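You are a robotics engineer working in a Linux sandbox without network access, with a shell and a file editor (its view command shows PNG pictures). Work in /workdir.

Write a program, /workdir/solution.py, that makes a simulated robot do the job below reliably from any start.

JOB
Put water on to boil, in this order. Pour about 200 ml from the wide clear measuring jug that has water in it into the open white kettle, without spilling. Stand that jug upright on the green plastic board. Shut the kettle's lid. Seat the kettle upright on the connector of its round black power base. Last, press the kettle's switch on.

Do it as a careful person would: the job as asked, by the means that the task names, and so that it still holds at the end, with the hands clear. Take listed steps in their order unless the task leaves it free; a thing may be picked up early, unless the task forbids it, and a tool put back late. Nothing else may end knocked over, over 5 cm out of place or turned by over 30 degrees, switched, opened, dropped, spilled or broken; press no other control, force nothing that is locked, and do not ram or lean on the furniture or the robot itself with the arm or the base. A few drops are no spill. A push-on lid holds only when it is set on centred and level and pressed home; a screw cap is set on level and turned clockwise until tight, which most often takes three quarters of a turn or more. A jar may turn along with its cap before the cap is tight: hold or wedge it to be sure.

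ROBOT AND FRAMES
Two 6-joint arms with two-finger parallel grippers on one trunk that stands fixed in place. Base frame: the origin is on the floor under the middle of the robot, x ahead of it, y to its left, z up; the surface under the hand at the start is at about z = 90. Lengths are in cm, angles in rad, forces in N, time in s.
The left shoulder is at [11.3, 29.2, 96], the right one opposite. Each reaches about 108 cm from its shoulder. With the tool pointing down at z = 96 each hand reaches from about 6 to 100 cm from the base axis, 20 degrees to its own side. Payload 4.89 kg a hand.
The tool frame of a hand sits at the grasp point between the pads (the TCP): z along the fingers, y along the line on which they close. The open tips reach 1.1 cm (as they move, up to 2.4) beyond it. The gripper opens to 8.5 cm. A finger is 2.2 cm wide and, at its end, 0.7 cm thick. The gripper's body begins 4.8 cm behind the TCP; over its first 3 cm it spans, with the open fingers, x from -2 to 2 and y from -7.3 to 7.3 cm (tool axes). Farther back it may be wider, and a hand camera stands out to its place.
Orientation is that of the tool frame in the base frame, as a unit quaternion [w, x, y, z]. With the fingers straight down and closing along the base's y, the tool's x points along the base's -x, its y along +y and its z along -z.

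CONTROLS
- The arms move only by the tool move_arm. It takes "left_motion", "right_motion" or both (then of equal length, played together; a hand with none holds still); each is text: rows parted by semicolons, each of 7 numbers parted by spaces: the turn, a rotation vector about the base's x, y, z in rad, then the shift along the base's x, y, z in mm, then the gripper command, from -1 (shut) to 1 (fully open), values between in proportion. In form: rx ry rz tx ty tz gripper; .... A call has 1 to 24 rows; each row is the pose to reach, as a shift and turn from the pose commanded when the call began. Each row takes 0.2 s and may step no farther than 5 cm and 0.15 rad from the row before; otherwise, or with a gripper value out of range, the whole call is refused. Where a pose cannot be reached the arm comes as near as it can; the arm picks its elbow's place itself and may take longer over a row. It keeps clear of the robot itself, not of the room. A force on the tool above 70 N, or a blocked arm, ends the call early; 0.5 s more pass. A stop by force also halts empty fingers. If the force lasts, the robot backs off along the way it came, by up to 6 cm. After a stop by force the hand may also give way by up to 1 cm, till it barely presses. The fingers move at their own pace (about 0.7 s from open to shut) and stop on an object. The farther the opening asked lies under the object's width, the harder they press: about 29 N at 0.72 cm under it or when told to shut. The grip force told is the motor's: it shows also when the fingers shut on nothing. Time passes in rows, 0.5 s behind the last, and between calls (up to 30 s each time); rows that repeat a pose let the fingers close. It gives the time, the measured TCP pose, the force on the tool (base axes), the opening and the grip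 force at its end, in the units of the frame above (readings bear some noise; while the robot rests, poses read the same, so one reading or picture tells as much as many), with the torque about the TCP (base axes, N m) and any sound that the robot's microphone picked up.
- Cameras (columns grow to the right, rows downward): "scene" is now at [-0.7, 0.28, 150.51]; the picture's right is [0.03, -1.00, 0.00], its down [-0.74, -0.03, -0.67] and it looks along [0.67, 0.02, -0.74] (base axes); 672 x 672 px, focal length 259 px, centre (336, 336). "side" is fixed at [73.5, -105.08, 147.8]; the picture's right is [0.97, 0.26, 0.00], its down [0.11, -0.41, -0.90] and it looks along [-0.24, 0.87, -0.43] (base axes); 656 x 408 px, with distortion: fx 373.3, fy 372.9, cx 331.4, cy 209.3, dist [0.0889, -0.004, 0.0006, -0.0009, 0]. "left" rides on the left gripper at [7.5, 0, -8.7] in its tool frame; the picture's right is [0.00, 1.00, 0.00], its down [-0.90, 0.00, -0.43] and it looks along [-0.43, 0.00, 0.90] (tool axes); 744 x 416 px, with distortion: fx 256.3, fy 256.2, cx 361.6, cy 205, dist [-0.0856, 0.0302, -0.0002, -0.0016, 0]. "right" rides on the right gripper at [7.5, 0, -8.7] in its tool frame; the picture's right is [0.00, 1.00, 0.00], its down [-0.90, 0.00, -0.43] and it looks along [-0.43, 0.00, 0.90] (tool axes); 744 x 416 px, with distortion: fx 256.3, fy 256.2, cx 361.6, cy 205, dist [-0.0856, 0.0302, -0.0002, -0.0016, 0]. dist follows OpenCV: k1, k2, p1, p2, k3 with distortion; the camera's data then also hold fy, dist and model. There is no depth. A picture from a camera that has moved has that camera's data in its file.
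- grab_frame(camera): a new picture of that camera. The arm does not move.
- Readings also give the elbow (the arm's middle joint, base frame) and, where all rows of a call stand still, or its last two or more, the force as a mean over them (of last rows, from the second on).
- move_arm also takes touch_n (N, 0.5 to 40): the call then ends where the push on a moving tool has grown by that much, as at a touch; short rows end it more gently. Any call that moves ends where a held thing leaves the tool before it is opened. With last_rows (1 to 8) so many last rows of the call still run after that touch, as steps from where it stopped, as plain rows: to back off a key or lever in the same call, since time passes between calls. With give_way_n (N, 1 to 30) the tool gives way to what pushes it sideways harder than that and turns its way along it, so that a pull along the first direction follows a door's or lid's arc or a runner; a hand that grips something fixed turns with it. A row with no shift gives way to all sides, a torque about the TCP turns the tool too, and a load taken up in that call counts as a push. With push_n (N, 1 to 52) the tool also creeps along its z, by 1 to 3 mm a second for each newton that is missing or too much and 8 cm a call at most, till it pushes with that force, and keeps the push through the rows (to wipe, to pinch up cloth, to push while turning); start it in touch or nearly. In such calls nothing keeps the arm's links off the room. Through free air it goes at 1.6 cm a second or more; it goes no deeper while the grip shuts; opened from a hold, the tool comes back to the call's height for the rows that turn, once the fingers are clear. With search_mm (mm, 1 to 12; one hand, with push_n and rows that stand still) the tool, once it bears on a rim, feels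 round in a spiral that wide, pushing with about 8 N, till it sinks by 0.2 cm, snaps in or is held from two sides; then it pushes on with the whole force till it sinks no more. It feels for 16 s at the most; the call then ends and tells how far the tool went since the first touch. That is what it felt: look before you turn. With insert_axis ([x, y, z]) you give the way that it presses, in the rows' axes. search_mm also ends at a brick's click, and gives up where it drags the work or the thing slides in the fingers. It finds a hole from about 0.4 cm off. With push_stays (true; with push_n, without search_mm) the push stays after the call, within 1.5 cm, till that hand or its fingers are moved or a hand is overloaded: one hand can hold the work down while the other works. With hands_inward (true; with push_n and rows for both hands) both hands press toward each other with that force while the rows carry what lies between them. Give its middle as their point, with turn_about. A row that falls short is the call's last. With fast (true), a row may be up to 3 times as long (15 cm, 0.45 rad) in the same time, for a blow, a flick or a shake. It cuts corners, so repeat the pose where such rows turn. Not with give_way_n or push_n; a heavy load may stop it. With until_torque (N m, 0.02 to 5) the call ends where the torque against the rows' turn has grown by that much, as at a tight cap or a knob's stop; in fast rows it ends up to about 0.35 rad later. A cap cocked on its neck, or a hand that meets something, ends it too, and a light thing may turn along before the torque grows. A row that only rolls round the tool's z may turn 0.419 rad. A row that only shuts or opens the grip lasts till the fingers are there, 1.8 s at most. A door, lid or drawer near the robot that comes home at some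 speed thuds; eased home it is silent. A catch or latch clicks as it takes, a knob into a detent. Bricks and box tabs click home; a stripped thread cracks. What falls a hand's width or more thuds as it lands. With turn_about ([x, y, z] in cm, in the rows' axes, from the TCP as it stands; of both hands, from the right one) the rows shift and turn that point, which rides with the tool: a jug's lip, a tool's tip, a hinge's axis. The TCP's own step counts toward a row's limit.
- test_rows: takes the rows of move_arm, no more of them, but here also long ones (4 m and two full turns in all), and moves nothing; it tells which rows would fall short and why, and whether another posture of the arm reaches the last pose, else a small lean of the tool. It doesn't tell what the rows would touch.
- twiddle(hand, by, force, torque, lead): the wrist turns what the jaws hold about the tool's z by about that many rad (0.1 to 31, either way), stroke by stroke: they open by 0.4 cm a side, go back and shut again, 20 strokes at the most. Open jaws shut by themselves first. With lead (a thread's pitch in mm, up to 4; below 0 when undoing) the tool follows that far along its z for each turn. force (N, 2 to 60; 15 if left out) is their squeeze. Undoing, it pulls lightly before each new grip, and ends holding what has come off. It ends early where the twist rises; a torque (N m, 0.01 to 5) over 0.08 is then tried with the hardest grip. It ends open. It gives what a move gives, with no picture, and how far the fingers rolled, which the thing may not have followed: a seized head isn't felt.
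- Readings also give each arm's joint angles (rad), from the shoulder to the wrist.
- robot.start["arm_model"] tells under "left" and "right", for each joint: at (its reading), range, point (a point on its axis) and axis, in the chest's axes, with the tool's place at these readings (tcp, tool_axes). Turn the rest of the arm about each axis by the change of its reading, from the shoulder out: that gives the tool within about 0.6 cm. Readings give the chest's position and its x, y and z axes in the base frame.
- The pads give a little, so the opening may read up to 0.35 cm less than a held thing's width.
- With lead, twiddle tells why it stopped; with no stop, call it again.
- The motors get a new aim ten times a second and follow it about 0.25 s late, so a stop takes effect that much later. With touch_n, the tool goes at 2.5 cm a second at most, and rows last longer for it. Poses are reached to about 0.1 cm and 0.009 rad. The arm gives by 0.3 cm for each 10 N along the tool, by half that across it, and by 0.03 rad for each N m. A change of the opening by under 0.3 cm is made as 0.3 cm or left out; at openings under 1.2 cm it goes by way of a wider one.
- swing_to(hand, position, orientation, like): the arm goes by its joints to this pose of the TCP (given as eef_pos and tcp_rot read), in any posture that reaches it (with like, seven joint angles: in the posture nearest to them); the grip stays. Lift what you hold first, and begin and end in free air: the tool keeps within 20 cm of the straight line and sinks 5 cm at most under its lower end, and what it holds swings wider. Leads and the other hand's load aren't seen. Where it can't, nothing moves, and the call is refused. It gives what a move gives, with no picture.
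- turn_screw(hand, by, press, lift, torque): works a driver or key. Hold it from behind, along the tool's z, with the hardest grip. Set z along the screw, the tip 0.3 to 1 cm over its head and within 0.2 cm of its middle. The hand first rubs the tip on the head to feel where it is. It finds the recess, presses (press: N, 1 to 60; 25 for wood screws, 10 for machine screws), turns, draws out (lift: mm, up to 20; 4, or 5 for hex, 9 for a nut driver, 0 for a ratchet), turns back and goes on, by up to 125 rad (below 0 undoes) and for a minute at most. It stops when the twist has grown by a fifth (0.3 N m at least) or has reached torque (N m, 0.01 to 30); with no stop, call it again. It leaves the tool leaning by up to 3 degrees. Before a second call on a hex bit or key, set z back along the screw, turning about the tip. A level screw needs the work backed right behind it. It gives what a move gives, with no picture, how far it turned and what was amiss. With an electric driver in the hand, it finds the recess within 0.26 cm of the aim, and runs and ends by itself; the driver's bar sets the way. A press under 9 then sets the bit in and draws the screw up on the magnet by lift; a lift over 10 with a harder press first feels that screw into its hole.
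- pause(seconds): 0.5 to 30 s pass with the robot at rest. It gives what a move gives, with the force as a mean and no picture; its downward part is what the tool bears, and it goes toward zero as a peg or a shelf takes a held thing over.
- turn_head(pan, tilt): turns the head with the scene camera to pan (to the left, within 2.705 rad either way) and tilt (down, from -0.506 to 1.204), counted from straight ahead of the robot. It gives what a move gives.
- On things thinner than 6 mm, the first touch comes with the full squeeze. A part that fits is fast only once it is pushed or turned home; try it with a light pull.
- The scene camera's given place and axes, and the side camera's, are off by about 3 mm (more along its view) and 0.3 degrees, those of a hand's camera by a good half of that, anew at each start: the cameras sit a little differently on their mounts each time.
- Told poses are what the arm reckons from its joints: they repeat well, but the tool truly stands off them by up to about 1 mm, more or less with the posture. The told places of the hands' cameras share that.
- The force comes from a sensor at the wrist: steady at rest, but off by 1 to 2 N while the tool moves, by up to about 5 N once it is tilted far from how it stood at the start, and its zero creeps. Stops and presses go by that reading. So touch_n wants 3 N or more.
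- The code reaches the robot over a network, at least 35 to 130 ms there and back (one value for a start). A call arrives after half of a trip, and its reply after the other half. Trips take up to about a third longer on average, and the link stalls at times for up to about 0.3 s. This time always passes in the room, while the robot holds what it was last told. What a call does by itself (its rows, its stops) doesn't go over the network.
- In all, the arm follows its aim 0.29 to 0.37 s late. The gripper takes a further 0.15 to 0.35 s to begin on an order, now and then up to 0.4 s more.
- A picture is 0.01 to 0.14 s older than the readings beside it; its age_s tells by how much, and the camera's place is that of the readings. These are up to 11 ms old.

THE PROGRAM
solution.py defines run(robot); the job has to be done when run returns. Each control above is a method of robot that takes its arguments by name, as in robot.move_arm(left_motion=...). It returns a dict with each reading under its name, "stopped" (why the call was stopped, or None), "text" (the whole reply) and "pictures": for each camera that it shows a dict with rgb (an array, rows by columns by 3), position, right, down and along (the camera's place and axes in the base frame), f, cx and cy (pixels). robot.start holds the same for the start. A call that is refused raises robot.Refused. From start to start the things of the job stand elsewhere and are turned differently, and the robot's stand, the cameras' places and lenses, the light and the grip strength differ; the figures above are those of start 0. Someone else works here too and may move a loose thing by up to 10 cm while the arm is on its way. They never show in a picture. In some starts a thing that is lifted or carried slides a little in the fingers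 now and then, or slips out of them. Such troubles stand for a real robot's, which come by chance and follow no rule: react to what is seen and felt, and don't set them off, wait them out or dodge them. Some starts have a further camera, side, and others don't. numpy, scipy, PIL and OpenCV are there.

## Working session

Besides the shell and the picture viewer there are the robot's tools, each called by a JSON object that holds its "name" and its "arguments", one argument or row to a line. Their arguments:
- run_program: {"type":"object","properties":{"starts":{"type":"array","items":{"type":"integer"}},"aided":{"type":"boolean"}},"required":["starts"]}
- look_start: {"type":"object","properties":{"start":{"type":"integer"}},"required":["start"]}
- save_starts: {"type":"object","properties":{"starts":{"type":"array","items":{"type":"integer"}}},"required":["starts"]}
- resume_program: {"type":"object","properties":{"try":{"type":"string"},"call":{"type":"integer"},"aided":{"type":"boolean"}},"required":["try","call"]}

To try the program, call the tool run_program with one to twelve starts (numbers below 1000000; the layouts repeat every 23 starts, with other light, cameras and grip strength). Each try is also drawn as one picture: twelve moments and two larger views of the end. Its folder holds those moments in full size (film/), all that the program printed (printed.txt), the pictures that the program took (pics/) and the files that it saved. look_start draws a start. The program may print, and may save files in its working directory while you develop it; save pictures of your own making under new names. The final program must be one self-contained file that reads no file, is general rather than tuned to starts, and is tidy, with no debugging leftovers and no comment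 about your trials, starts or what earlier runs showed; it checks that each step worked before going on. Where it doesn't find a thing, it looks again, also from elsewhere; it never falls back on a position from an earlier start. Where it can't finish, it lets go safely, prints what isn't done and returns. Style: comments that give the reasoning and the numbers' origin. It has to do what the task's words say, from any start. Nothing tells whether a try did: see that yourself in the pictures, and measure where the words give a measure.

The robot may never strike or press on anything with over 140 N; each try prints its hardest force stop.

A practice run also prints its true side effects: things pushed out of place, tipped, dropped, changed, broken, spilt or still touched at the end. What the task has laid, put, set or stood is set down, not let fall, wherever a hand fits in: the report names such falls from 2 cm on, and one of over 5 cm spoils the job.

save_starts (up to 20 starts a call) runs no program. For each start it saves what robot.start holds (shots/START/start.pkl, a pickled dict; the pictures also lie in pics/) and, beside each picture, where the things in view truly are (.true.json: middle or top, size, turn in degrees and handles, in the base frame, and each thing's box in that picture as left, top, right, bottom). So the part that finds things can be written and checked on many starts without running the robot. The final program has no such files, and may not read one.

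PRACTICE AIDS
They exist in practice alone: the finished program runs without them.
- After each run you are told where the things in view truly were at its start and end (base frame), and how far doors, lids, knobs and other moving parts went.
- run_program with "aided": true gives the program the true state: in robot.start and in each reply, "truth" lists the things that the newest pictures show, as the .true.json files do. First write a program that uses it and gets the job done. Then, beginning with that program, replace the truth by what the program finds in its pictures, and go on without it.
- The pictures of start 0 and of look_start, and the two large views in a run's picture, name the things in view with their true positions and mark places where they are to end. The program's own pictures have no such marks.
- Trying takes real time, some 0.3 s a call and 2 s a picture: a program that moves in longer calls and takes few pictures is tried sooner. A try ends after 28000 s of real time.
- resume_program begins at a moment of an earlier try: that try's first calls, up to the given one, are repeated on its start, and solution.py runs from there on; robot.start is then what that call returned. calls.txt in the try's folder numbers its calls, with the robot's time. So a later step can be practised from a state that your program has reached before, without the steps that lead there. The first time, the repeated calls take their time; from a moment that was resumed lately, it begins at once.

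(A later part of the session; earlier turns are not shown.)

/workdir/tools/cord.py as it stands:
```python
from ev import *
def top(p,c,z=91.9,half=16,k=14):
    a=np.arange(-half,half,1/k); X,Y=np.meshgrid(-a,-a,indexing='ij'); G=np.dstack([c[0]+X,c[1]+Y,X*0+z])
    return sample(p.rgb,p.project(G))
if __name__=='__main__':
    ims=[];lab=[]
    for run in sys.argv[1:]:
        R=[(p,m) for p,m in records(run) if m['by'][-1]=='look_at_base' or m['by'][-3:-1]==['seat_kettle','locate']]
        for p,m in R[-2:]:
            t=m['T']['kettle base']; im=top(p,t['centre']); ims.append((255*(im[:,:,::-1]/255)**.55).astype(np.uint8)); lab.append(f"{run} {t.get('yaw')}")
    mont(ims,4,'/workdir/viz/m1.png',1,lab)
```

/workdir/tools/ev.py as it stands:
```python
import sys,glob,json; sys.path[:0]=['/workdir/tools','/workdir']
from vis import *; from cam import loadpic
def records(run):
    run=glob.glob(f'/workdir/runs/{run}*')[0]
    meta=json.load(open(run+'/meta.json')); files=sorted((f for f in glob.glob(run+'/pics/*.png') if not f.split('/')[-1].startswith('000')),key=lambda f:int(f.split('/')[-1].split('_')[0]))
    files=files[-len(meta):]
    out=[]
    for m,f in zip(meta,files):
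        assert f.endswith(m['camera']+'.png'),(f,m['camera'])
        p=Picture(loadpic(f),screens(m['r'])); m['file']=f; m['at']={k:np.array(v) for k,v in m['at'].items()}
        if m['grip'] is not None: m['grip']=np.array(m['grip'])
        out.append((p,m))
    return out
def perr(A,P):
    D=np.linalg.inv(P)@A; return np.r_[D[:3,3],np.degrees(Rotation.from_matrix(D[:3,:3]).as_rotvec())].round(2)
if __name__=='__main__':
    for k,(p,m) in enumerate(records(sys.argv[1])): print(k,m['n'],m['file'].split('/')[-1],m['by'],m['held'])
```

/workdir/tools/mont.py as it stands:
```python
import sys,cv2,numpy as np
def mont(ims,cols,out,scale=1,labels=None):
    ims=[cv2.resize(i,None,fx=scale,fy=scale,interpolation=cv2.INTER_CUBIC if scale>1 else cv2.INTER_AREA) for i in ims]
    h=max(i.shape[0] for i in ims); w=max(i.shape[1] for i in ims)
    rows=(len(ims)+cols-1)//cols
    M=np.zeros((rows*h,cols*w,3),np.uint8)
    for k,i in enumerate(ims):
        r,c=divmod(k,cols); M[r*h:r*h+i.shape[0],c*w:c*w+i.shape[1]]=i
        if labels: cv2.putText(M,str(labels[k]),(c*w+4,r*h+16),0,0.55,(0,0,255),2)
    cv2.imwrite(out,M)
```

```bash
cd /workdir; sed -n 850,1270p solution.py
```

```text
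    if the arm can do none of these, it is tipped all the way.
    """
    a, b = (T[:3, 3] - sag(tilt_of(T)) for T in (start, goal))
    options = [(0, np.array([a, b]))]
    # The mugs are up to 9.8 cm high. The lower way leaves little room for a slide, so it costs more.
    for dearer, height in ((0, 14.5), (20, 11.5)):
        options += [(dearer, track) for track in tracks(a, b, COUNTER + height, bypass)]
    turn = wrap(yaw_of(goal) - yaw_of(start))
    found = [(0, line(start, goal))] if within(start, goal, 12, 35) else []
    for dearer, track in options:
        track = skimming(track, obstacles) if lean else track
        steps = np.r_[0, np.linalg.norm(np.diff(track, axis=0), axis=1) + 1e-6]
        high = np.clip((track[:, 2] - COUNTER - 8) / 5, 0, 1)
        over_floor = np.clip((39 - track[:, 0]) / 5, 0, 1)  # the counter's front edge is near x = 34
        safe = (1 - high) * (1 - over_floor)
        manners = [(high, safe), (high, 1), (high, high), (high * 0 + 1, 1)] if lean else [(high * 0, 1)]
        for (tipped, turning), sweep in itertools.product(manners, (turn, turn - 2 * np.pi * np.sign(turn))):
            turns = steps * (turning + 1e-6)
            turns *= sweep / turns.sum()
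            marks = np.cumsum(np.maximum(steps / 2.5, np.abs(turns) / 0.1))
            even = np.linspace(0, marks[-1], int(marks[-1]) + 2)
            *at, yaw, tilt = (np.interp(even, marks, part) for part in (*track.T, np.cumsum(turns), lean * tipped))
            cost = dearer + (steps + 10 * np.abs(turns)) @ (1 + tipped + 2 * over_floor)
            found.append((cost, leaning(np.transpose(at) + sag(tilt), yaw_of(start) + yaw, tilt)))
    return sorted(found, key=lambda route: route[0])


def tightness(room):
    """What little clearance costs, in centimetres of detour."""
    return 10 * max(0, 2.5 - room) + 100 * max(0, 1.3 - room)


def best_route(hand, vessel, start, goal, grip, obstacles, bypass=None):
    """The cheapest route with room enough: (cost, path), or None."""
    best = None
    # After a slide the start itself may be tight; then the route must only not be tighter.
    needed = np.clip(room_to_carry(hand, vessel, start[None], grip, obstacles) - 0.2, -3, SAFE)
    for cost, path in routes(start, goal, vessel.lean, obstacles, bypass):
        if best and cost > best[0] - 15:
            break
        if inverse(hand, path @ grip) is not None:
            path = np.concatenate([line(start, path[0])[:-1], path, line(path[-1], goal)[1:]])
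            room = room_to_carry(hand, vessel, path, grip, obstacles)
            if room >= needed and (not best or cost + tightness(room) < best[0]):
                best = cost + tightness(room), path
    return best


def pour_path(kettle, yaw, tilts, wet):
    """Jug poses for these tilts. From the tilt `wet` on, the lip stays over the kettle's mouth.

    The stream leaves the lip forward by about 1.5 cm, so the lip stands that far short of the middle.
    Below `wet` the jug draws back, as its body would else swing down into the kettle.
    """
    dry = np.maximum(0, 1 - tilts / wet)[:, None]
    # The jug's underside falls away from the lip, and has to pass over the kettle's spout.
    height = 2.2 + np.maximum(0, 5.0 / np.tan(np.maximum(tilts, wet)) - 0.8)[:, None]
    lip = kettle[:3, 3] + (1.5 + 14 * dry) * heading(yaw) + (KETTLE_HEIGHT + height + 2 * dry) * UP
    return leaning(lip, yaw, tilts) @ pose(-JUG_LIP)


def cheapest(options):
    return min(options, key=lambda option: option[0], default=None)


def plan_pour(hand, start, grip, kettle, wet, obstacles):
    """The cheapest way to bring the held jug to the kettle and pour: (cost, yaw, route), or None."""
    found = []
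    # The open lid stands at the handle's side, so the jug comes from the side of the spout.
    for yaw in yaw_of(kettle) + np.pi + rad(np.arange(-44, 45, 11)):
        pour = pour_path(kettle, yaw, np.linspace(JUG.lean, STEEPEST, 15), wet)
        room = room_to_carry(hand, JUG, pour, grip, obstacles)
        route = room >= SAFE and best_route(hand, JUG, start, pour[0], grip, obstacles, kettle[:3, 3])
        if route:
            found.append((route[0] + tightness(room) + 200, yaw, route[1]))  # pouring counts as two metres' way
    return cheapest(found)


def plan_set_down(hand, vessel, start, grip, goals, obstacles, bypass=None, usable=None):
    """The cheapest route to just over one of the goals (cost, pose): (cost, goal, route), or None."""
    best = None
    bounds = [cost + np.linalg.norm((goal - start)[:2, 3]) + 10 * abs(wrap(yaw_of(goal) - yaw_of(start)))
              for cost, goal in goals]
    for k in np.argsort(bounds):
        cost, goal = goals[k]
        if best and bounds[k] > best[0] - 30:
            break
        room = room_to_take(hand, goal, grip, obstacles)
        route = room >= SAFE and best_route(hand, vessel, start, shifted(goal, LIFT * UP), grip, obstacles, bypass)
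        if route:
            cost += route[0] + tightness(room)
            if (not best or cost < best[0]) and (not usable or usable(goal)):
                best = cost, goal, route[1]
    return best


def board_spots(board):
    """Places for the jug: the board's middle, or along it, yet short of the grip hole at one end."""
    return [(5 * abs(along), upright(point(board, (along, 0, 0)), yaw))
            for along in (0, -4, 4, -8, 8) for yaw in rad(np.arange(0, 360, 15))]


def base_spots(base):
    """The kettle on its base, with both its handle and its switch turned toward the robot."""
    return [upright(point(base, BASE_SEAT * UP), rad(yaw)) for yaw in (200, 190, 210, 180, 220, 170, 230)]


def counter_spots(corner, near):
    """Places in the counter's free front strip, for setting a vessel down on the way."""
    return [(abs(aside), upright((corner[0] - 64, near[1, 3] + aside, COUNTER), yaw))
            for aside in (0, -7, 7, -14, 14, -28, 28, 42) for yaw in rad(np.arange(0, 360, 30))
            if near[1, 3] + aside < corner[1] - 15]


def fingertip_paths(tips, facing, pitches):
    """Tool paths that lead the lowest corner of the shut fingers along these points; the plainest first."""
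    paths = []
    for turn, pitch, roll in itertools.product((0, 20, -30, 40, 60, -60, 80), pitches, (180, 0, 90, -90, 135, -135)):
        tool = tool_pose((0, 0, 0), facing + rad(turn), rad(pitch), rad(roll))
        # Together the tips measure 2.2 by 1.4 cm, and end 2.4 cm beyond the TCP.
        corner = point(tool, (*np.clip(-4 * tool[2, :2], -1, 1) * (1.0, 0.6), 2.4))
        paths.append(line(*(shifted(tool, tip - corner) for tip in tips)))
    return paths


def lid_paths(kettle):
    """From behind the open lid, along the arc of a point between its knob and its edge, till it falls."""
    tips = [point(kettle @ pose(HINGE, (0, angle, 0)), (-9.1, 0, 0)) for angle in rad([114, 90, 75, 60])]
    return fingertip_paths([tips[0] + 5 * UP, *tips], yaw_of(kettle) + np.pi, (80, 60))


def lid_pressing_paths(kettle):
    """Down on the shut lid, beside its knob."""
    tip = point(kettle, (-2.6, 2.6, KETTLE_HEIGHT))
    return fingertip_paths([tip + 6 * UP, tip], yaw_of(kettle) + np.pi, (85, 70))


def switch_paths(kettle):
    """Down on the switch and through its travel. The fingers slant in, since the kettle is right behind it."""
    tip, yaw = point(kettle, SWITCH), yaw_of(kettle) + SWITCH_YAW
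    return fingertip_paths([tip + 4 * UP + heading(yaw), tip + 1.5 * UP, tip - 2.2 * UP], yaw + np.pi, (70, 60, 80, 50))


def views(hand, target, distance, elevations):
    """Joint angles from which the hand's camera looks at a point, with the camera's places."""
    for elevation, azimuth, roll in itertools.product(rad(elevations), rad(np.arange(0, 360, 30)), (0, np.pi)):
        eye = target + distance * (np.cos(elevation) * heading(azimuth) + np.sin(elevation) * UP)
        q = inverse(hand, camera_pose(eye, target, azimuth + roll))
        if q is not None:
            yield q[0], eye


# ---------------------------------------------------------------- the water
# The wrist's force sensor drifts by as much as 200 ml weigh, so the water is measured by sight. The inside
# of the jug is a cone on a flat floor; the water fills it up to a level plane. Its sizes are taken from
# close pictures and checked by weighing.
JUG_FLOOR, JUG_BORE, JUG_TAPER = 0.5, 4.85, 0.062  # the floor's height, the radius at z = 0 and its growth
JUG_CREST = np.array([-6.35, 0.0, JUG_HEIGHT])  # the flow ends when the water is level with this point
VOLUMES = np.arange(10, 500, 2.0)  # the millilitres that are tried against a picture


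def volume_below(up, level):
    """The millilitres in the jug below the plane `up` . p = level, summed over thin slices."""
    z, thickness = np.linspace(JUG_FLOOR, JUG_HEIGHT, 200, endpoint=False, retstep=True)
    z += thickness / 2
    radius = JUG_BORE + JUG_TAPER * z
    chord = np.clip((up[2] * z - level) / (np.hypot(up[0], up[1]) * radius + 1e-9), -1, 1)
    return (radius ** 2 * (np.arccos(chord) - chord * np.sqrt(1 - chord ** 2))).sum() * thickness


def retained(tilt):
    """What stays in the jug at a tilt: all that lies below the crest of its spout."""
    up = leaning((0, 0, 0), 0, tilt)[2, :3]
    return volume_below(up, up @ JUG_CREST)


def tilt_for(volume):
    tilts = rad(np.arange(90, 0, -1))
    return np.interp(volume, [retained(tilt) for tilt in tilts], tilts)


def shore_outline(eye, up, level):
    """Where the water meets the wall, as far as it is seen through the jug's mouth."""
    spoke = ring(1, 0, 90)
    slope = spoke @ up
    z = (level - JUG_BORE * slope) / (up[2] + JUG_TAPER * slope)
    rows = edge((JUG_BORE + JUG_TAPER * z)[:, None] * spoke + z[:, None] * UP, EITHER)
    crossing = rows[:, :3] + (eye - rows[:, :3]) * ((JUG_HEIGHT - z) / (eye[2] - z))[:, None]
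    return rows[(z > JUG_FLOOR + 0.8) & (np.hypot(crossing[:, 0], crossing[:, 1]) < JUG_RADIUS - 0.6)]


def shore_ratings(jug, picture):
    """How well the picture of the tipped jug shows a shore line for each of the VOLUMES."""
    # One pixel makes 13 ml, so the jug's pose has to come from this very picture.
    jug = refine(jug_outline, jug, [picture], (0.2, 0.1, 0.2, 0.01, 0.015, 0.01), pivot=JUG_HEIGHT * UP)[0]
    up = jug[2, :3]
    levels = np.linspace(-5, 12, 100)
    levels = np.interp(VOLUMES, [volume_below(up, level) for level in levels], levels)
    return np.array([matcher(partial(shore_outline, up=up, level=level), jug, [picture], 1.0)(jug[None])[0]
                     for level in levels])


def volume_shown(ratings):
    """The shore is a thin dark line, so it may give two peaks; the outer one is where the water ends."""
    peaks = ratings >= np.maximum(np.roll(ratings, 1), np.roll(ratings, -1))
    return VOLUMES[peaks & (ratings > 0.9 * ratings.max())].max()


# ---------------------------------------------------------------- the robot in the kitchen
# Clutter rates up to about 0.12 on the mean, and sums to 11 above that at most; a thing in view to 20 or more.
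CLUTTER, SURE = 0.12, 12
# Where a hand waits, as joint angles: high, and out of the way of the other arm and the head's camera.
PARKED = {"left": np.array([-0.55, -0.45, 1.35, 0.9, np.pi / 2, 0]),
          "right": np.array([-1.0, 0.0, 1.15, 1.15, np.pi / 2, 0])}


def stayed(was, now):
    """Whether two sightings agree as well as those of different cameras do."""
    return within(was, now, 1.5, 12)


class Worker:
    """Knows where things are, finds them anew, and takes, carries and sets down the vessels."""

    def __init__(self, robot):
        self.link = Link(robot)
        self.left, self.right = Arm(self.link, "left"), Arm(self.link, "right")
        self.corner = None
        self.at = {}  # the things' poses, as last seen
        self.lid_angle = LID_OPEN
        self.holder = self.held = None  # the arm and its vessel
        self.grip = self.taken = None  # the tool's pose in that vessel: now, and as it was taken
        self.rated, self.in_view = 0, True  # how well the camera showed it then, and whether it still does

    # ------------------------------------------------------------ moving
    def other(self, arm):
        return self.right if arm is self.left else self.left

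    def free_arms(self, near):
        arms = (self.left, self.right) if near[1] > -12 else (self.right, self.left)
        return [arm for arm in arms if arm is not self.holder]

    def obstacles(self, but=None):
        found = kitchen_obstacles(self.corner)
        for vessel, shape, height in ((JUG, jug_obstacles, 15),
                                      (KETTLE, partial(kettle_obstacles, lid_angle=self.lid_angle), 32)):
            if vessel not in self.at:  # then it may stand anywhere along the front
                found.append(box((-77, -150, 0), (-48, 0, height), pose(self.corner)))
            elif vessel is not but:
                found += shape(self.at[vessel])
        return found

    def obstacles_now(self, arm):
        centres, radii = self.other(arm).body()
        return self.obstacles() + [cluster(centres, radii + OTHER_MARGIN)]

    def obstacles_at_work(self, arm, vessel):
        """What is in the way of an arm that handles a vessel; the other arm will be parked by then."""
        hand = self.other(arm).hand
        centres, radii = arm_balls(hand, PARKED[hand][None], 8.5)
        return self.obstacles(vessel) + [cluster(centres[0], radii + OTHER_MARGIN)]

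    def travel(self, arm, goal):
        """Move an empty hand to these joint angles, round everything known."""
        way = plan_way(arm.hand, arm.joints, goal, arm.opening, self.obstacles_now(arm))
        if way is None or not arm.follow(forward(arm.hand, way)[0]):
            raise Upset(f"the {arm.hand} arm has no free way")

    def park(self, arm):
        if np.abs(arm.joints - PARKED[arm.hand]).max() > 0.05:
            self.travel(arm, PARKED[arm.hand])

    def reach(self, arm, tool):
        goal = inverse(arm.hand, tool)
        if goal is None:
            raise Upset(f"the {arm.hand} arm cannot reach there")
        self.park(self.other(arm))
        self.travel(arm, goal[0])

    # ------------------------------------------------------------ seeing
    def picture(self, camera, reply):
        screens = [self.left.body(), self.right.body()]
        if self.held and camera != self.holder.hand:
            axis = np.linspace(5 * UP, self.held.top * UP, 3)
            screens.append((placed(self.at[self.held], axis), np.full(3, 7.0)))
        return Picture(reply["pictures"][camera], [np.concatenate(part) for part in zip(*screens)])

    def look(self, camera):
        return self.picture(camera, self.link.call("grab_frame", camera=camera))

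    def look_from(self, arm, target, distance, elevations, unlike=()):
        """A picture of a point from the nearest free place away from the earlier ones; none if there is none."""
        obstacles = self.obstacles_now(arm)
        options = sorted(views(arm.hand, target, distance, elevations),
                         key=lambda view: effort(view[0] - arm.joints))
        for q, eye in options:
            sight = np.linspace(eye, target + ring(5, 0, 6), 12)[:7]
            if (all(np.linalg.norm(eye - picture.eye) > distance / 2 for picture in unlike)
                    and clearance(obstacles, sight, 0) > 0
                    and arm_clearance(arm.hand, q[None], 8.5, obstacles) > 3):
                self.travel(arm, q)
                if arm.opening < OPENING:  # shut fingers stand in the middle of the picture
                    arm.grip(OPENING)
                return [self.look(arm.hand)]
        return []

    def outline(self, thing):
        return partial(kettle_outline, lid_angle=self.lid_angle) if thing is KETTLE else thing.outline

    def region(self, thing):
        """Two corners of where to search: the gap at the wall for the power base, else the counter's front."""
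        return self.corner[:2] - (((26, 100), (6, 45)) if thing is BASE else ((76, 140), (48, 10)))

    def at_the_back(self, thing):
        return self.at[thing][0, 3] > self.corner[0] - 33

    def spot(self, thing, pictures, anywhere=False):
        """A standing thing's pose if the pictures leave no doubt of it, else None."""
        outline = self.outline(thing)
        support = partial(evidence, outline, pictures=pictures, channel=thing.channel)
        if anywhere:
            at = thing.find(outline, *self.region(thing), COUNTER + BOARD_SIZE[2] * (thing is BOARD), pictures)[0]
        else:
            # Someone may have moved it by 10 cm. The base, and the kettle on it, may also stand askew.
            was, askew = self.at[thing], self.at_the_back(thing)
            at = thing.find(outline, was[:2, 3] - 12, was[:2, 3] + 12, was[2, 3], pictures)[0]
            spread = (0.4, 0.4, 0.3 * askew, 0.04 * askew, 0.04 * askew, 0.04 * (thing is not BASE))
            still = refine(outline, was, pictures, spread, thing.channel)[0]
            at = at if support(at) > support(still) + 3 else still
        return at if support(at, clutter=CLUTTER) > SURE else None

    def locate(self, thing, pictures):
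        """Find a standing thing. While in doubt, look from elsewhere: at its last place, then all over."""
        low, high = self.region(thing)
        aims = [(point(self.at[thing], thing.top * UP), False)] * 2 if thing in self.at else []
        aims += [(np.r_[low + (0.5, share) * (high - low), COUNTER + thing.top], True) for share in (0.5, 0.25, 0.75)]
        looks = ((aim, anywhere, arm) for aim, anywhere in aims for arm in self.free_arms(aim))
        found = self.spot(thing, pictures, thing not in self.at) if pictures else None
        while found is None:
            aim, anywhere, arm = next(looks, (None,) * 3)
            if arm is None:
                raise Unfinished(f"{thing.name} cannot be found standing")
            more = self.look_from(arm, aim, 38, (80, 65, 50), pictures)
            if more:
                pictures = pictures + more
                # The head's camera is too far from the base to tell it from the stone.
                found = self.spot(thing, more if thing is BASE else more + [self.look("scene")], anywhere)
        self.at[thing] = found

    def look_closely(self, thing):
        """Find a thing anew from close by, and not too steeply: from right above, the shut kettle is black
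        on dark stone. The head's picture helps to tell which way a thing is turned."""
        aim = point(self.at[thing], thing.top * UP)
        close = []
        for (distance, elevations), arm in itertools.product(((32, (55,)), (40, (65, 45))), self.free_arms(aim)):
            close = close or self.look_from(arm, aim, distance, elevations)
        self.locate(thing, close + [self.look("scene")])
        if close and not self.at_the_back(thing):
            # The hand's camera alone gives the place best, and in the terms of its own arm.
            polished, rated = refine(self.outline(thing), self.at[thing], close, (0.4, 0.4, 0, 0, 0, 0), thing.channel)
            if rated > 0.2:
                self.at[thing] = polished

    def watch(self, thing, pictures, must_see=False):
        """Make sure that the thing which the held vessel is bound for is still there."""
        was, seen = self.at[thing], self.spot(thing, pictures)
        if must_see if seen is None else not stayed(was, seen):
            self.look_closely(thing)
            self.park(self.other(self.holder))
            if not stayed(was, self.at[thing]):
                raise Upset(f"{thing.name} has been moved")

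    def holds(self):
        """Fingers that have lost their vessel shut fully."""
        return self.held is not None and self.holder.read("gripper_width") > 0.7

    def sound(self):
        """Whether the handle is still so deep between the pads that the finger tips can brace the vessel."""
        square = abs(self.holder.read("gripper_width") - self.held.bar) < 0.4
        return self.in_view and square and within(self.taken, self.grip, 1.1, 12)

    def check_hold(self):
        """Make sure of the held vessel, and measure how it now sits in the fingers. Gives the picture."""
        arm, vessel = self.holder, self.held
        picture = self.look(arm.hand)
        if not self.holds():
            raise Upset(f"{vessel.name} has slipped out of the fingers")
        at, rated = find_held(self.outline(vessel), arm.pose @ np.linalg.inv(self.grip), self.grip[:3, 3], picture)
        if rated > 0.2:
            grip = np.linalg.inv(at) @ arm.pose
            # A small change is the measure's own scatter, which the mean of old and new lessens.
            self.grip = blend(self.grip, grip, 0.5) if within(self.grip, grip, 0.25, 1.5) else grip
        self.at[vessel] = arm.pose @ np.linalg.inv(self.grip)
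        self.in_view = rated > min(0.2, self.rated / 2)
        if not self.in_view:
            raise Upset(f"{vessel.name} has twisted in the fingers")
        return picture

    # ------------------------------------------------------------ handling
    def take(self, vessel, arm, grip):
        arm.grip(OPENING)
        was = self.at[vessel]
        self.reach(arm, backed(was @ grip, APPROACH))
        self.locate(vessel, [self.look(arm.hand)])
        if not stayed(was, self.at[vessel]):
            raise Upset(f"{vessel.name} has been moved")
        tool = self.at[vessel] @ grip
        self.reach(arm, backed(tool, APPROACH))
        arm.go(tool, step=0.5, touch_n=6)
        seen, rated = refine(self.outline(vessel), self.at[vessel], [self.look(arm.hand)], (0.2, 0.2, 0, 0, 0, 0.02))
        if rated < CLUTTER or gap(arm.pose, seen @ grip)[0] > 0.8 or abs(arm.grip(0) - vessel.bar) > 0.4:
            self.let_go(arm)
            raise Upset(f"the fingers have missed the handle of {vessel.name}")
        self.holder, self.held, self.rated = arm, vessel, rated
        self.grip = self.taken = np.linalg.inv(seen) @ arm.pose
        self.lead(line(seen, shifted(seen, LIFT * UP)), step=0.7)
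        self.check_hold()
        if not self.sound():
            raise Upset(f"{vessel.name} has slid in the fingers")

    def lead(self, path, step=2.0, turn=0.08):
```

```bash
cd /workdir; sed -n 1270,1676p solution.py
```

```text
    def lead(self, path, step=2.0, turn=0.08):
        """Lead the held vessel along a path; gently, so that the water stays calm and the grip holds."""
        arm, vessel = self.holder, self.held
        arrived = arm.follow(np.concatenate([arm.pose[None], path[1:] @ self.grip]), step, turn)
        self.at[vessel] = arm.pose @ np.linalg.inv(self.grip)
        if not self.holds():
            raise Upset(f"{vessel.name} has slipped out of the fingers")
        if not arrived:
            raise Upset(f"the arm has stopped short with {vessel.name}")

    def carry(self, route, bound_for=None):
        """Follow a route in stretches of about 20 cm, with a look at the grip and the goal after each."""
        planned = self.grip
        for first, last in itertools.pairwise(np.linspace(0, len(route) - 1, len(route) // 9 + 2).astype(int)):
            self.lead(route[first:last + 1])
            picture = self.check_hold()
            if not within(planned, self.grip, 0.5, 4):
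                raise Upset(f"{self.held.name} has slid in the fingers")
            if bound_for:
                self.watch(bound_for, [self.look("scene"), picture], must_see=last == len(route) - 1)

    def let_go(self, arm):
        arm.grip(OPENING)
        self.holder = self.held = None
        arm.go(drawn_back(arm.pose), step=1.5)

    def set_down(self, goal, route, onto=None):
        self.carry(route, onto)
        self.lower(goal)

    def lower(self, goal):
        """Lower the held vessel until it bears, let go, and see that it stands."""
        vessel, arm = self.held, self.holder
        doubt = 1.2 if self.in_view else 6  # how far its foot may be from where it is thought to be
        over = np.clip(self.at[vessel][2, 3] - goal[2, 3], 0, doubt + 0.8)
        self.lead(line(self.at[vessel], shifted(goal, over * UP), shifted(goal, min(over, doubt) * UP)), step=0.7)
        hanging = arm.read("contact_force")[2]
        # The kettle's first touch may be on the rim or the cord; with most of its weight on it, it settles.
        arm.go(shifted(goal, -doubt * UP) @ self.grip, step=0.12, touch_n=9 if vessel is KETTLE else 5)
        self.at[vessel] = arm.pose @ np.linalg.inv(self.grip)
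        if self.holds() and not self.link.reply["stopped"] and arm.read("contact_force")[2] < hanging + 2.5:
            raise Upset(f"nothing bears {vessel.name}")
        self.let_go(arm)
        self.at[vessel] = goal
        self.locate(vessel, [self.look(arm.hand)])

    def on_board(self, at, margin):
        """Whether a pose is over the board, at least this far from its edges."""
        return (np.abs(point(np.linalg.inv(self.at[BOARD]), at[:3, 3])[:2]) < BOARD_SIZE[:2] / 2 - margin).all()

    def stand_down(self):
        """Stand the held vessel right below where it is, if the counter or the board is bare there.

        If the arm cannot turn it upright, the hand keeps its slant, and the vessel pivots back in the fingers.
        """
        vessel, arm, at = self.held, self.holder, self.at[self.held]
        obstacles, over_board = self.obstacles_at_work(arm, vessel), self.on_board(at, 0)
        shifts = sorted(itertools.product(range(-10, 11, 2), repeat=2), key=np.linalg.norm)
        for pivot, shift in itertools.product((0, -tilt_of(at)), shifts):
            grip = pivoted(self.grip[:3, 3], pivot) @ self.grip
            goal = upright((*at[:2, 3] + shift, COUNTER + BOARD_SIZE[2] * over_board), yaw_of(at))
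            start, (depth, side, _) = arm.pose @ np.linalg.inv(grip), self.corner - goal[:3, 3]
            if (54 < depth < 71 and side > 9 and (self.on_board(goal, 7) if over_board else not self.on_board(goal, -8))
                    and room_to_take(arm.hand, goal, grip, obstacles) > 0
                    and room_to_carry(arm.hand, vessel, shifted(line(start, goal), 2 * UP), grip, obstacles) > 0):
                self.grip, self.at[vessel] = grip, start
                self.lower(goal)
                return

    def recover(self):
        """Draw the hand back from a vessel that has slipped out; it is to be searched for below."""
        if self.held and not self.holds():
            vessel, lost = self.held, self.at[self.held]
            rise = BASE_SEAT if self.at_the_back(vessel) else BOARD_SIZE[2] * self.on_board(lost, 0)
            self.at[vessel] = upright((*lost[:2, 3], COUNTER + rise), yaw_of(lost))
            self.let_go(self.holder)

    # ------------------------------------------------------------ planning
    # A plan is a function of the arm, the held vessel's pose and the grip: (cost, goal, route), or None.
    def plan_to(self, vessel, goals, usable=None):
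        def plan(arm, start, grip):
            bypass = self.at[KETTLE][:3, 3] if vessel is JUG else None
            obstacles = self.obstacles_at_work(arm, vessel)
            return plan_set_down(arm.hand, vessel, start, grip, goals, obstacles, bypass, usable)
        return plan

    def plan_aside(self, vessel, usable=None):
        spots = [spot for spot in counter_spots(self.corner, self.at[vessel]) if not self.on_board(spot[1], -9)]
        return self.plan_to(vessel, spots, usable)

    def choose_grip(self, vessel, at, plan, choices, then=None):
        """The first of the choices (arm, grip) that can take a standing vessel and go on by the plan; or None.

        It must do even if a closer look shows the vessel turned by 4 degrees. One is preferred that still
        works if the grip turns out a little steeper, and also for the next plan.
        """
        fallback, lifted = None, shifted(at, LIFT * UP)
        for choice in choices:
            arm, grip = choice
            rooms = (room_to_take(arm.hand, at @ upright(0, rad(turn)), grip, self.obstacles_at_work(arm, vessel))
                     for turn in (-4, 4))
            way = all(room >= SAFE for room in rooms) and plan(arm, lifted, grip)
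            if (way and plan(arm, lifted, pivoted(grip[:3, 3], -rad(2), (0, 0, 0.3)) @ grip)
                    and (not then or then(arm, way[2][-1], grip))):
                return choice
            fallback = fallback or way and choice
        return fallback

    def fetch(self, vessel, plan, then=None):
        """Get a vessel into a hand so that the plan works, and give its goal and route.

        If need be the vessel is first stood on the counter, where a hand can take it in a better way.
        """
        untried = list(itertools.product((self.left, self.right), vessel.grips))
        # Just to turn a vessel round, a grip with the camera on its other side will do too.
        any_grip = untried + [(arm, grip @ pose(turn=(0, 0, np.pi))) for arm, grip in untried]
        usable = partial(self.choose_grip, vessel, plan=plan, choices=untried)
        if self.held and not self.sound():
            self.stand_down()
        for _ in range(4):
            if not self.held:
                self.look_closely(vessel)
                at = self.at[vessel]
                choice = usable(at, then=then)
                untried[:] = [other for other in untried if other is not choice]
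                choice = choice or self.choose_grip(vessel, at, self.plan_aside(vessel, usable), any_grip)
                if not choice:
                    break
                self.take(vessel, *choice)
            holding = self.holder, self.at[vessel], self.grip
            way = plan(*holding)
            if way and self.sound():
                return way[1:]
            # A grip that has slid far is renewed, unless the goal is nearer than a place to do that.
            aside = self.plan_aside(vessel, usable)(*holding)
            if way and (not aside or way[0] < aside[0] + 30):
                return way[1:]
            if not aside:
                break
            self.set_down(*aside[1:])
        raise Unfinished(f"the arms have no way for {vessel.name}")

    def plan_poke(self, paths, kettle, lid_angles):
        """The best of these paths, on which only shut fingers meet the kettle: (cost, arm, path), or None."""
        touched = [part for angle in lid_angles for part in kettle_obstacles(kettle, angle)]
        options = []
        for arm in (self.left, self.right):
            obstacles = self.obstacles_at_work(arm, KETTLE)
            for rank, path in enumerate(paths):
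                room = room_for(arm.hand, path, 0, obstacles, touched=touched)
                if room >= 0:
                    far = effort(inverse(arm.hand, path[0])[0] - arm.joints)
                    options.append((tightness(room) + 0.15 * rank + 3 * far, arm, path))
        return cheapest(options)

    def begin_poke(self, paths, lid_angles):
        """Bring shut fingers to the start of one of these paths at the kettle; gives the arm and the path."""
        was = self.at[KETTLE]
        way = self.plan_poke(paths, was, lid_angles)
        if not way:
            raise Unfinished("the fingers cannot get there")
        _, arm, path = way
        arm.grip(0)
        self.reach(arm, path[0])
        seen = self.spot(KETTLE, [self.look(arm.hand)])
        if seen is not None and not stayed(was, seen):
            self.at[KETTLE] = seen
            raise Upset("the kettle has been moved")
        return arm, path


# ---------------------------------------------------------------- the job
WANTED = 200.0  # millilitres
TRIES = 16  # for each step; every slide in the fingers takes one


class Job(Worker):
    """The steps. Each can begin again from whatever state an upset has left."""

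    def __init__(self, robot):
        super().__init__(robot)
        self.filled = self.water = None  # millilitres in the jug, at first and now

    def attempt(self, step):
        for tries_left in reversed(range(TRIES)):
            try:
                return step()
            except Upset as upset:
                self.recover()
                if not tries_left:
                    raise
                print(f"Going on from a new look: {upset}.")

    def survey(self):
        start = self.link.robot.start
        first = [self.picture(camera, start) for camera in ("scene", "left", "right")]
        # The robot stands within a hand's breadth of the same place before the counter.
        corner, rated = find_round(kitchen_outline, (98, 72), (122, 96), COUNTER, first)
        for pan in (0.3, 0.0, 0.6):
            if rated < CLUTTER:
                self.link.call("turn_head", pan=pan, tilt=0.65)
                pictures = [self.look("scene"), *first[1:]]
                corner, rated = find_round(kitchen_outline, (90, 64), (130, 104), COUNTER, pictures)
        if rated < CLUTTER:
            raise Unfinished("the counter cannot be made out")
        self.corner = corner[:3, 3]
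        for thing in (KETTLE, JUG, BOARD):
            if thing not in self.at:
                self.locate(thing, first)
        self.park(self.right)

    # ------------------------------------------------------------ pouring
    def measure_water(self):
        """Read the water's shore line in the tipped jug, at three tilts or more; None if it stays in doubt."""
        start, arm, ratings, volume = self.at[JUG], self.holder, [], None
        foot, floor = start[:3, 3] - sag(tilt_of(start)), COUNTER + BOARD_SIZE[2] * self.on_board(start, -JUG_FOOT)
        if foot[2] < floor + LIFT + 2:
            foot[2] = floor + 1  # so the counter would catch the tipped jug before the fingers lose it
        for tilt in JUG.lean + rad([0, 7, 3.5, -7, 11]):
            path = line(self.at[JUG], leaning(foot + sag(tilt), yaw_of(start), tilt))
            if volume or room_to_carry(arm.hand, JUG, path[1:], self.grip, self.obstacles_at_work(arm, JUG)) < 0.4:
                continue
            self.lead(path, turn=0.05)
            self.link.call("pause", seconds=2)  # for the water to come to rest
            picture = self.check_hold()
            if not self.sound():
                return None
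            ratings.append(shore_ratings(self.at[JUG], picture))
            # A shore line mostly rates 0.3, the jug's printed scale and reflections below 0.15.
            if len(ratings) > 2 and np.mean(ratings, 0).max() > 0.27 - 0.03 * len(ratings):
                volume = volume_shown(np.mean(ratings, 0))
        self.lead(line(self.at[JUG], start), turn=0.05)
        return volume

    def wet(self):
        """A tilt safely short of that at which the water runs; the jug is taken as half full till measured."""
        return np.clip(tilt_for(300 if self.water is None else self.water) - rad(8), rad(35), rad(60))

    def way_to_pour(self, arm, start, grip):
        return plan_pour(arm.hand, start, grip, self.at[KETTLE], self.wet(), self.obstacles_at_work(arm, JUG))

    def way_to_board(self, arm, start, grip):
        return self.plan_to(JUG, board_spots(self.at[BOARD]))(arm, start, grip)

    def tip_out(self, yaw, keep):
        """Tip the jug over the kettle until it can hold only `keep` ml, and tip it back."""
        kettle, wet, end = self.at[KETTLE], self.wet(), min(tilt_for(keep), STEEPEST)

        def tip(to, turn):
            self.lead(pour_path(kettle, yaw, np.linspace(tilt_of(self.at[JUG]), to, 20), wet), turn=turn)

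        try:
            tip(wet, 0.04)
            self.watch(KETTLE, [self.look("scene"), self.check_hold()], must_see=True)
            # Under 2 degrees a second keeps the stream thin. Between stretches the grip is measured anew.
            for _ in range(12):
                now = tilt_of(self.at[JUG])
                if now > end - rad(0.4):
                    break
                tip(min(end, now + rad(7)), 0.006)
                self.check_hold()
            self.link.call("pause", seconds=5)  # for the last of it to run over the lip
            self.check_hold()
            self.water = min(self.water, retained(max(tilt_of(self.at[JUG]), end)))
        finally:
            if self.holds():
                tip(wet, 0.04)
                tip(JUG.lean, 0.06)

    def pour(self):
        if self.filled is None:
            self.fetch(JUG, self.way_to_pour, then=self.way_to_board)
            self.filled = self.water = self.measure_water()
        if self.filled is None:  # beside the kettle there is room to tip it, and the background is another
            self.carry(self.fetch(JUG, self.way_to_pour)[1], KETTLE)
            self.filled = self.water = self.measure_water()
        if self.filled is None:
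            raise Upset("the water in the jug cannot be made out")
        keep = max(self.filled - WANTED, 0)
        for _ in range(3):
            yaw, route = self.fetch(JUG, self.way_to_pour)
            self.carry(route, KETTLE)
            self.tip_out(yaw, keep)
            # A rest of under 25 ml hardly reaches the wall; then what the tilt has left has to do.
            seen = self.measure_water() if self.water > 25 else None
            if seen is not None and abs(seen - self.water) < 45:
                self.water = seen
            short = WANTED - (self.filled - self.water)
            if short < 18 or keep <= 0:
                break
            keep -= short
        print(f"Poured about {self.filled - self.water:.0f} of {self.filled:.0f} ml.")
        if abs(short) > 40:
            print("Not done as asked: that is not about 200 ml.")

    def stand_jug_on_board(self):
        self.set_down(*self.fetch(JUG, self.way_to_board), BOARD)
        if not self.on_board(self.at[JUG], JUG_FOOT + 1):
            raise Upset("the jug does not stand well on the board")

    # ------------------------------------------------------------ the kettle
    def see_lid(self, picture):
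        """Tell by a picture whether the lid is up or down."""
        def support(angle):
            outline = partial(kettle_outline, lid_angle=angle)
            kettle = refine(outline, self.at[KETTLE], [picture], (0.3, 0.3, 0, 0, 0, 0.03))[0]
            return evidence(outline, kettle, [picture])
        self.lid_angle = max((LID_OPEN, 0.0), key=support)

    def shut_lid(self):
        """Push the lid over. It falls shut and its catch clicks; without a click it is pressed home."""
        self.look_closely(KETTLE)
        clicks = self.link.clicks
        if self.lid_angle:
            arm, path = self.begin_poke(lid_paths(self.at[KETTLE]), rad([82, 60]))
            arm.follow(path, step=0.5, touch_n=6)
            self.link.call("pause", seconds=1)
            arm.go(shifted(arm.pose, 4 * UP))
            self.see_lid(self.look(arm.hand))
            if self.link.clicks > clicks:
                self.lid_angle = 0.0
            elif self.lid_angle:
                raise Upset("the lid is still up")
        if self.link.clicks == clicks:
            arm, path = self.begin_poke(lid_pressing_paths(self.at[KETTLE]), [0.0])
            arm.follow(path, step=0.2, touch_n=15)
            pressed = self.link.reply["stopped"]
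            arm.go(path[0], step=1)
            if not pressed:
                self.lid_angle = LID_OPEN
                raise Upset("the lid is not down")

    def look_at_base(self):
        """Look from where the hand will seat the kettle: so the errors of its camera and its arm cancel."""
        spots = base_spots(self.at[BASE])
        for arm, grip, spot in itertools.product((self.left, self.right), KETTLE.grips, spots):
            if room_to_take(arm.hand, spot, grip, self.obstacles_at_work(arm, None)) > 2:
                arm.grip(OPENING)
                self.reach(arm, shifted(spot @ grip, LIFT * UP))
                self.locate(BASE, [self.look(arm.hand)])
                return

    def seat_kettle(self):
        if BASE not in self.at:
            if self.held or self.at_the_back(KETTLE):  # it has been badly seated, and hides the base
                self.set_down(*self.fetch(KETTLE, self.plan_aside(KETTLE)))
            self.locate(BASE, [])
            self.look_at_base()
        # The kettle has to be turned so that a finger can get at its switch afterwards.
        spots = [(poke[0], at) for at in base_spots(self.at[BASE])
                 if (poke := self.plan_poke(switch_paths(at), at, [0.0]))]
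        spots = [spot for spot in spots if spot[0] < cheapest(spots)[0] + 60]
        goal, route = self.fetch(KETTLE, self.plan_to(KETTLE, spots))
        self.carry(route)
        base = self.at.pop(BASE)  # if this fails, the base is in doubt and is looked for anew
        self.lower(goal)
        # The dish leaves the foot 0.6 cm of play, and a cord that lies in it tilts the kettle by some degrees.
        if not within(goal, self.at[KETTLE], 1.6, 10):
            raise Upset("the kettle does not sit in the middle of its base")
        self.at[BASE] = base

    def press_switch(self):
        """The switch clicks as it goes down. Off the connector it does not stay, and clicks again."""
        if BASE not in self.at:
            self.attempt(self.seat_kettle)
        arm, path = self.begin_poke(switch_paths(self.at[KETTLE]), [0.0])
        clicks = self.link.clicks
        arm.follow(path, step=0.15, touch_n=9)
        arm.go(shifted(arm.pose, 3 * UP), path[0], step=1)
        self.link.call("pause", seconds=2)
        if self.link.clicks == clicks:
            self.look_closely(KETTLE)
            raise Upset("the switch has not gone down")
        if (self.link.clicks - clicks) % 2 == 0:
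            del self.at[BASE]
            raise Upset("the switch has sprung back, so the kettle is not on the connector")

    def withdraw(self):
        """Stand down what is still held, and take both hands away."""
        if self.held:
            self.stand_down()
        if self.held:
            way = self.plan_aside(self.held)(self.holder, self.at[self.held], self.grip)
            if not way:
                raise Unfinished(f"there is no safe place for {self.held.name}")
            self.set_down(*way[1:])
        if self.corner is not None:
            self.park(self.left)
            self.park(self.right)


def run(robot):
    job = Job(robot)
    steps = [("finding the things", job.survey), ("pouring the water", job.pour),
             ("standing the jug on the board", job.stand_jug_on_board), ("shutting the lid", job.shut_lid),
             ("seating the kettle", job.seat_kettle), ("pressing the switch", job.press_switch)]
    try:
        while steps:
            job.attempt(steps[0][1])
            del steps[0]
        print("The kettle is on.")
    except Unfinished as reason:
        print(f"Not done, since {reason}: {', '.join(name for name, _ in steps)}.")
    try:
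        job.attempt(job.withdraw)
    except Unfinished as reason:
        print(f"The hands are not clear, since {reason}.")
```

```bash
cd /workdir; ls; ls -d runs/* 2>/dev/null | tail -20; cat cord.py | head -60
```

```text
__pycache__
build.sh
dev.py
devjob.py
devlib.py
exp1.py
exp2.py
exp_scale.py
job.py
pics
runs
shots
solution.py
solution_021.py
solution_030.py
src
src_021
src_old
start0
tools
viz
runs/027_start66
runs/027_start67
runs/027_start68
runs/027_start70
runs/027_start71
runs/027_start74
runs/027_start82
runs/029_start70
runs/030_start2300
runs/030_start2302
runs/030_start2303
runs/030_start2304
runs/030_start2305
runs/030_start2306
runs/030_start2309
runs/030_start2310
runs/030_start2311
runs/030_start2315
runs/030_start2319
runs/030_start2321cat: cord.py: No such file or directory
```

```bash
cd /workdir; ls tools; ls runs | wc -l; ls runs/030_start2300 runs/030_start2300/film; ls runs/030_start2300/pics | tail -30; cat runs/030_start2300/printed.txt; tail -30 runs/030_start2300/calls.txt | cut -c1-250; cat tools/cord.py | head -60; cat tools/pm.py
```

```text
blk.py
calib.py
cam.py
cord.py
corner.py
corner2.py
corner3.py
corner4.py
corner5.py
cup.py
cup2.py
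diag.py
ev.py
guard.py
guard2.py
guard3.py
guard4.py
heldrate.py
kin.py
maps.py
maps2.py
mock.py
mockjob.py
mockside.py
mont.py
moved.py
planstat.py
pm.py
scale.py
slid.py
sub.py
t1.py
takecheck.py
truth.py
viewstat.py
vis.py
vis2.py
wat.py
wat2.py
wat3.py
weigh.py
yawtest.py
85
runs/030_start2300:
calls.txt
film
film.png
pics
printed.txt
solution.py

runs/030_start2300/film:
00_0s.png
01_25s.png
02_56s.png
03_71s.png
04_93s.png
05_111s.png
06_135s.png
07_151s.png
08_173s.png
09_213s.png
10_254s.png
11_289s.png
099_left.json
099_left.png
105_left.json
105_left.png
109_left.json
109_left.png
112_left.json
112_left.png
115_left.json
115_left.png
116_scene.json
116_scene.png
121_left.json
121_left.png
124_left.json
124_left.png
127_left.json
127_left.png
130_left.json
130_left.png
132_left.json
132_left.png
134_left.json
134_left.png
136_left.json
136_left.png
142_left.json
142_left.png
146_left.json
146_left.png
Poured about 198 of 254 ml.
The kettle is on.
98 220.9 s move_arm
99 225.2 s move_arm
100 225.3 s grab_frame
101 227.7 s move_arm
102 232.6 s move_arm
103 232.6 s grab_frame
104 234.7 s move_arm
105 236.8 s move_arm
106 236.9 s grab_frame
107 240.4 s move_arm
108 240.5 s grab_frame
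109 244.2 s move_arm
110 244.3 s grab_frame
111 248.1 s move_arm
112 248.2 s grab_frame
113 251.5 s move_arm
114 251.5 s grab_frame
115 253.9 s move_arm
116 258.0 s move_arm
117 259.9 s move_arm
118 262.4 s move_arm
119 262.5 s grab_frame
120 265.3 s move_arm
121 268.6 s move_arm
122 268.7 s grab_frame
123 274.7 s move_arm
124 279.4 s move_arm
125 281.7 s move_arm
126 284.2 s pause
127 289.2 s move_arm
from ev import *
def top(p,c,z=91.9,half=16,k=14):
    a=np.arange(-half,half,1/k); X,Y=np.meshgrid(-a,-a,indexing='ij'); G=np.dstack([c[0]+X,c[1]+Y,X*0+z])
    return sample(p.rgb,p.project(G))
if __name__=='__main__':
    ims=[];lab=[]
    for run in sys.argv[1:]:
        R=[(p,m) for p,m in records(run) if m['by'][-1]=='look_at_base' or m['by'][-3:-1]==['seat_kettle','locate']]
        for p,m in R[-2:]:
            t=m['T']['kettle base']; im=top(p,t['centre']); ims.append((255*(im[:,:,::-1]/255)**.55).astype(np.uint8)); lab.append(f"{run} {t.get('yaw')}")
    mont(ims,4,'/workdir/viz/m1.png',1,lab)
"""pm.py run cols scale gamma idx..."""
import sys,glob; sys.path[:0]=['/workdir/tools']
from mont import *
run,cols,scale,gamma=sys.argv[1],int(sys.argv[2]),float(sys.argv[3]),float(sys.argv[4])
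ims=[];lab=[]
for a in sys.argv[5:]:
    r,n=a.split(':') if ':' in a else (run,a)
    f=glob.glob(f'/workdir/runs/{r}*/pics/{int(n):03d}_*.png')[0]
    im=cv2.imread(f); ims.append((255*(im/255)**gamma).astype(np.uint8)); lab.append(a)
mont(ims,cols,'/workdir/viz/m1.png',scale,lab)
```

```bash
cd /workdir; ls runs/030_start2300/pics/*.png | tail -22; python tools/pm.py 030_start2300 2 1.3 0.55 99 105 127 130 134 146
```

```text
runs/030_start2300/pics/082_left.png
runs/030_start2300/pics/083_scene.png
runs/030_start2300/pics/085_left.png
runs/030_start2300/pics/086_scene.png
runs/030_start2300/pics/092_left.png
runs/030_start2300/pics/095_left.png
runs/030_start2300/pics/096_scene.png
runs/030_start2300/pics/099_left.png
runs/030_start2300/pics/105_left.png
runs/030_start2300/pics/109_left.png
runs/030_start2300/pics/112_left.png
runs/030_start2300/pics/115_left.png
runs/030_start2300/pics/116_scene.png
runs/030_start2300/pics/121_left.png
runs/030_start2300/pics/124_left.png
runs/030_start2300/pics/127_left.png
runs/030_start2300/pics/130_left.png
runs/030_start2300/pics/132_left.png
runs/030_start2300/pics/134_left.png
runs/030_start2300/pics/136_left.png
runs/030_start2300/pics/142_left.png
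runs/030_start2300/pics/146_left.png
```

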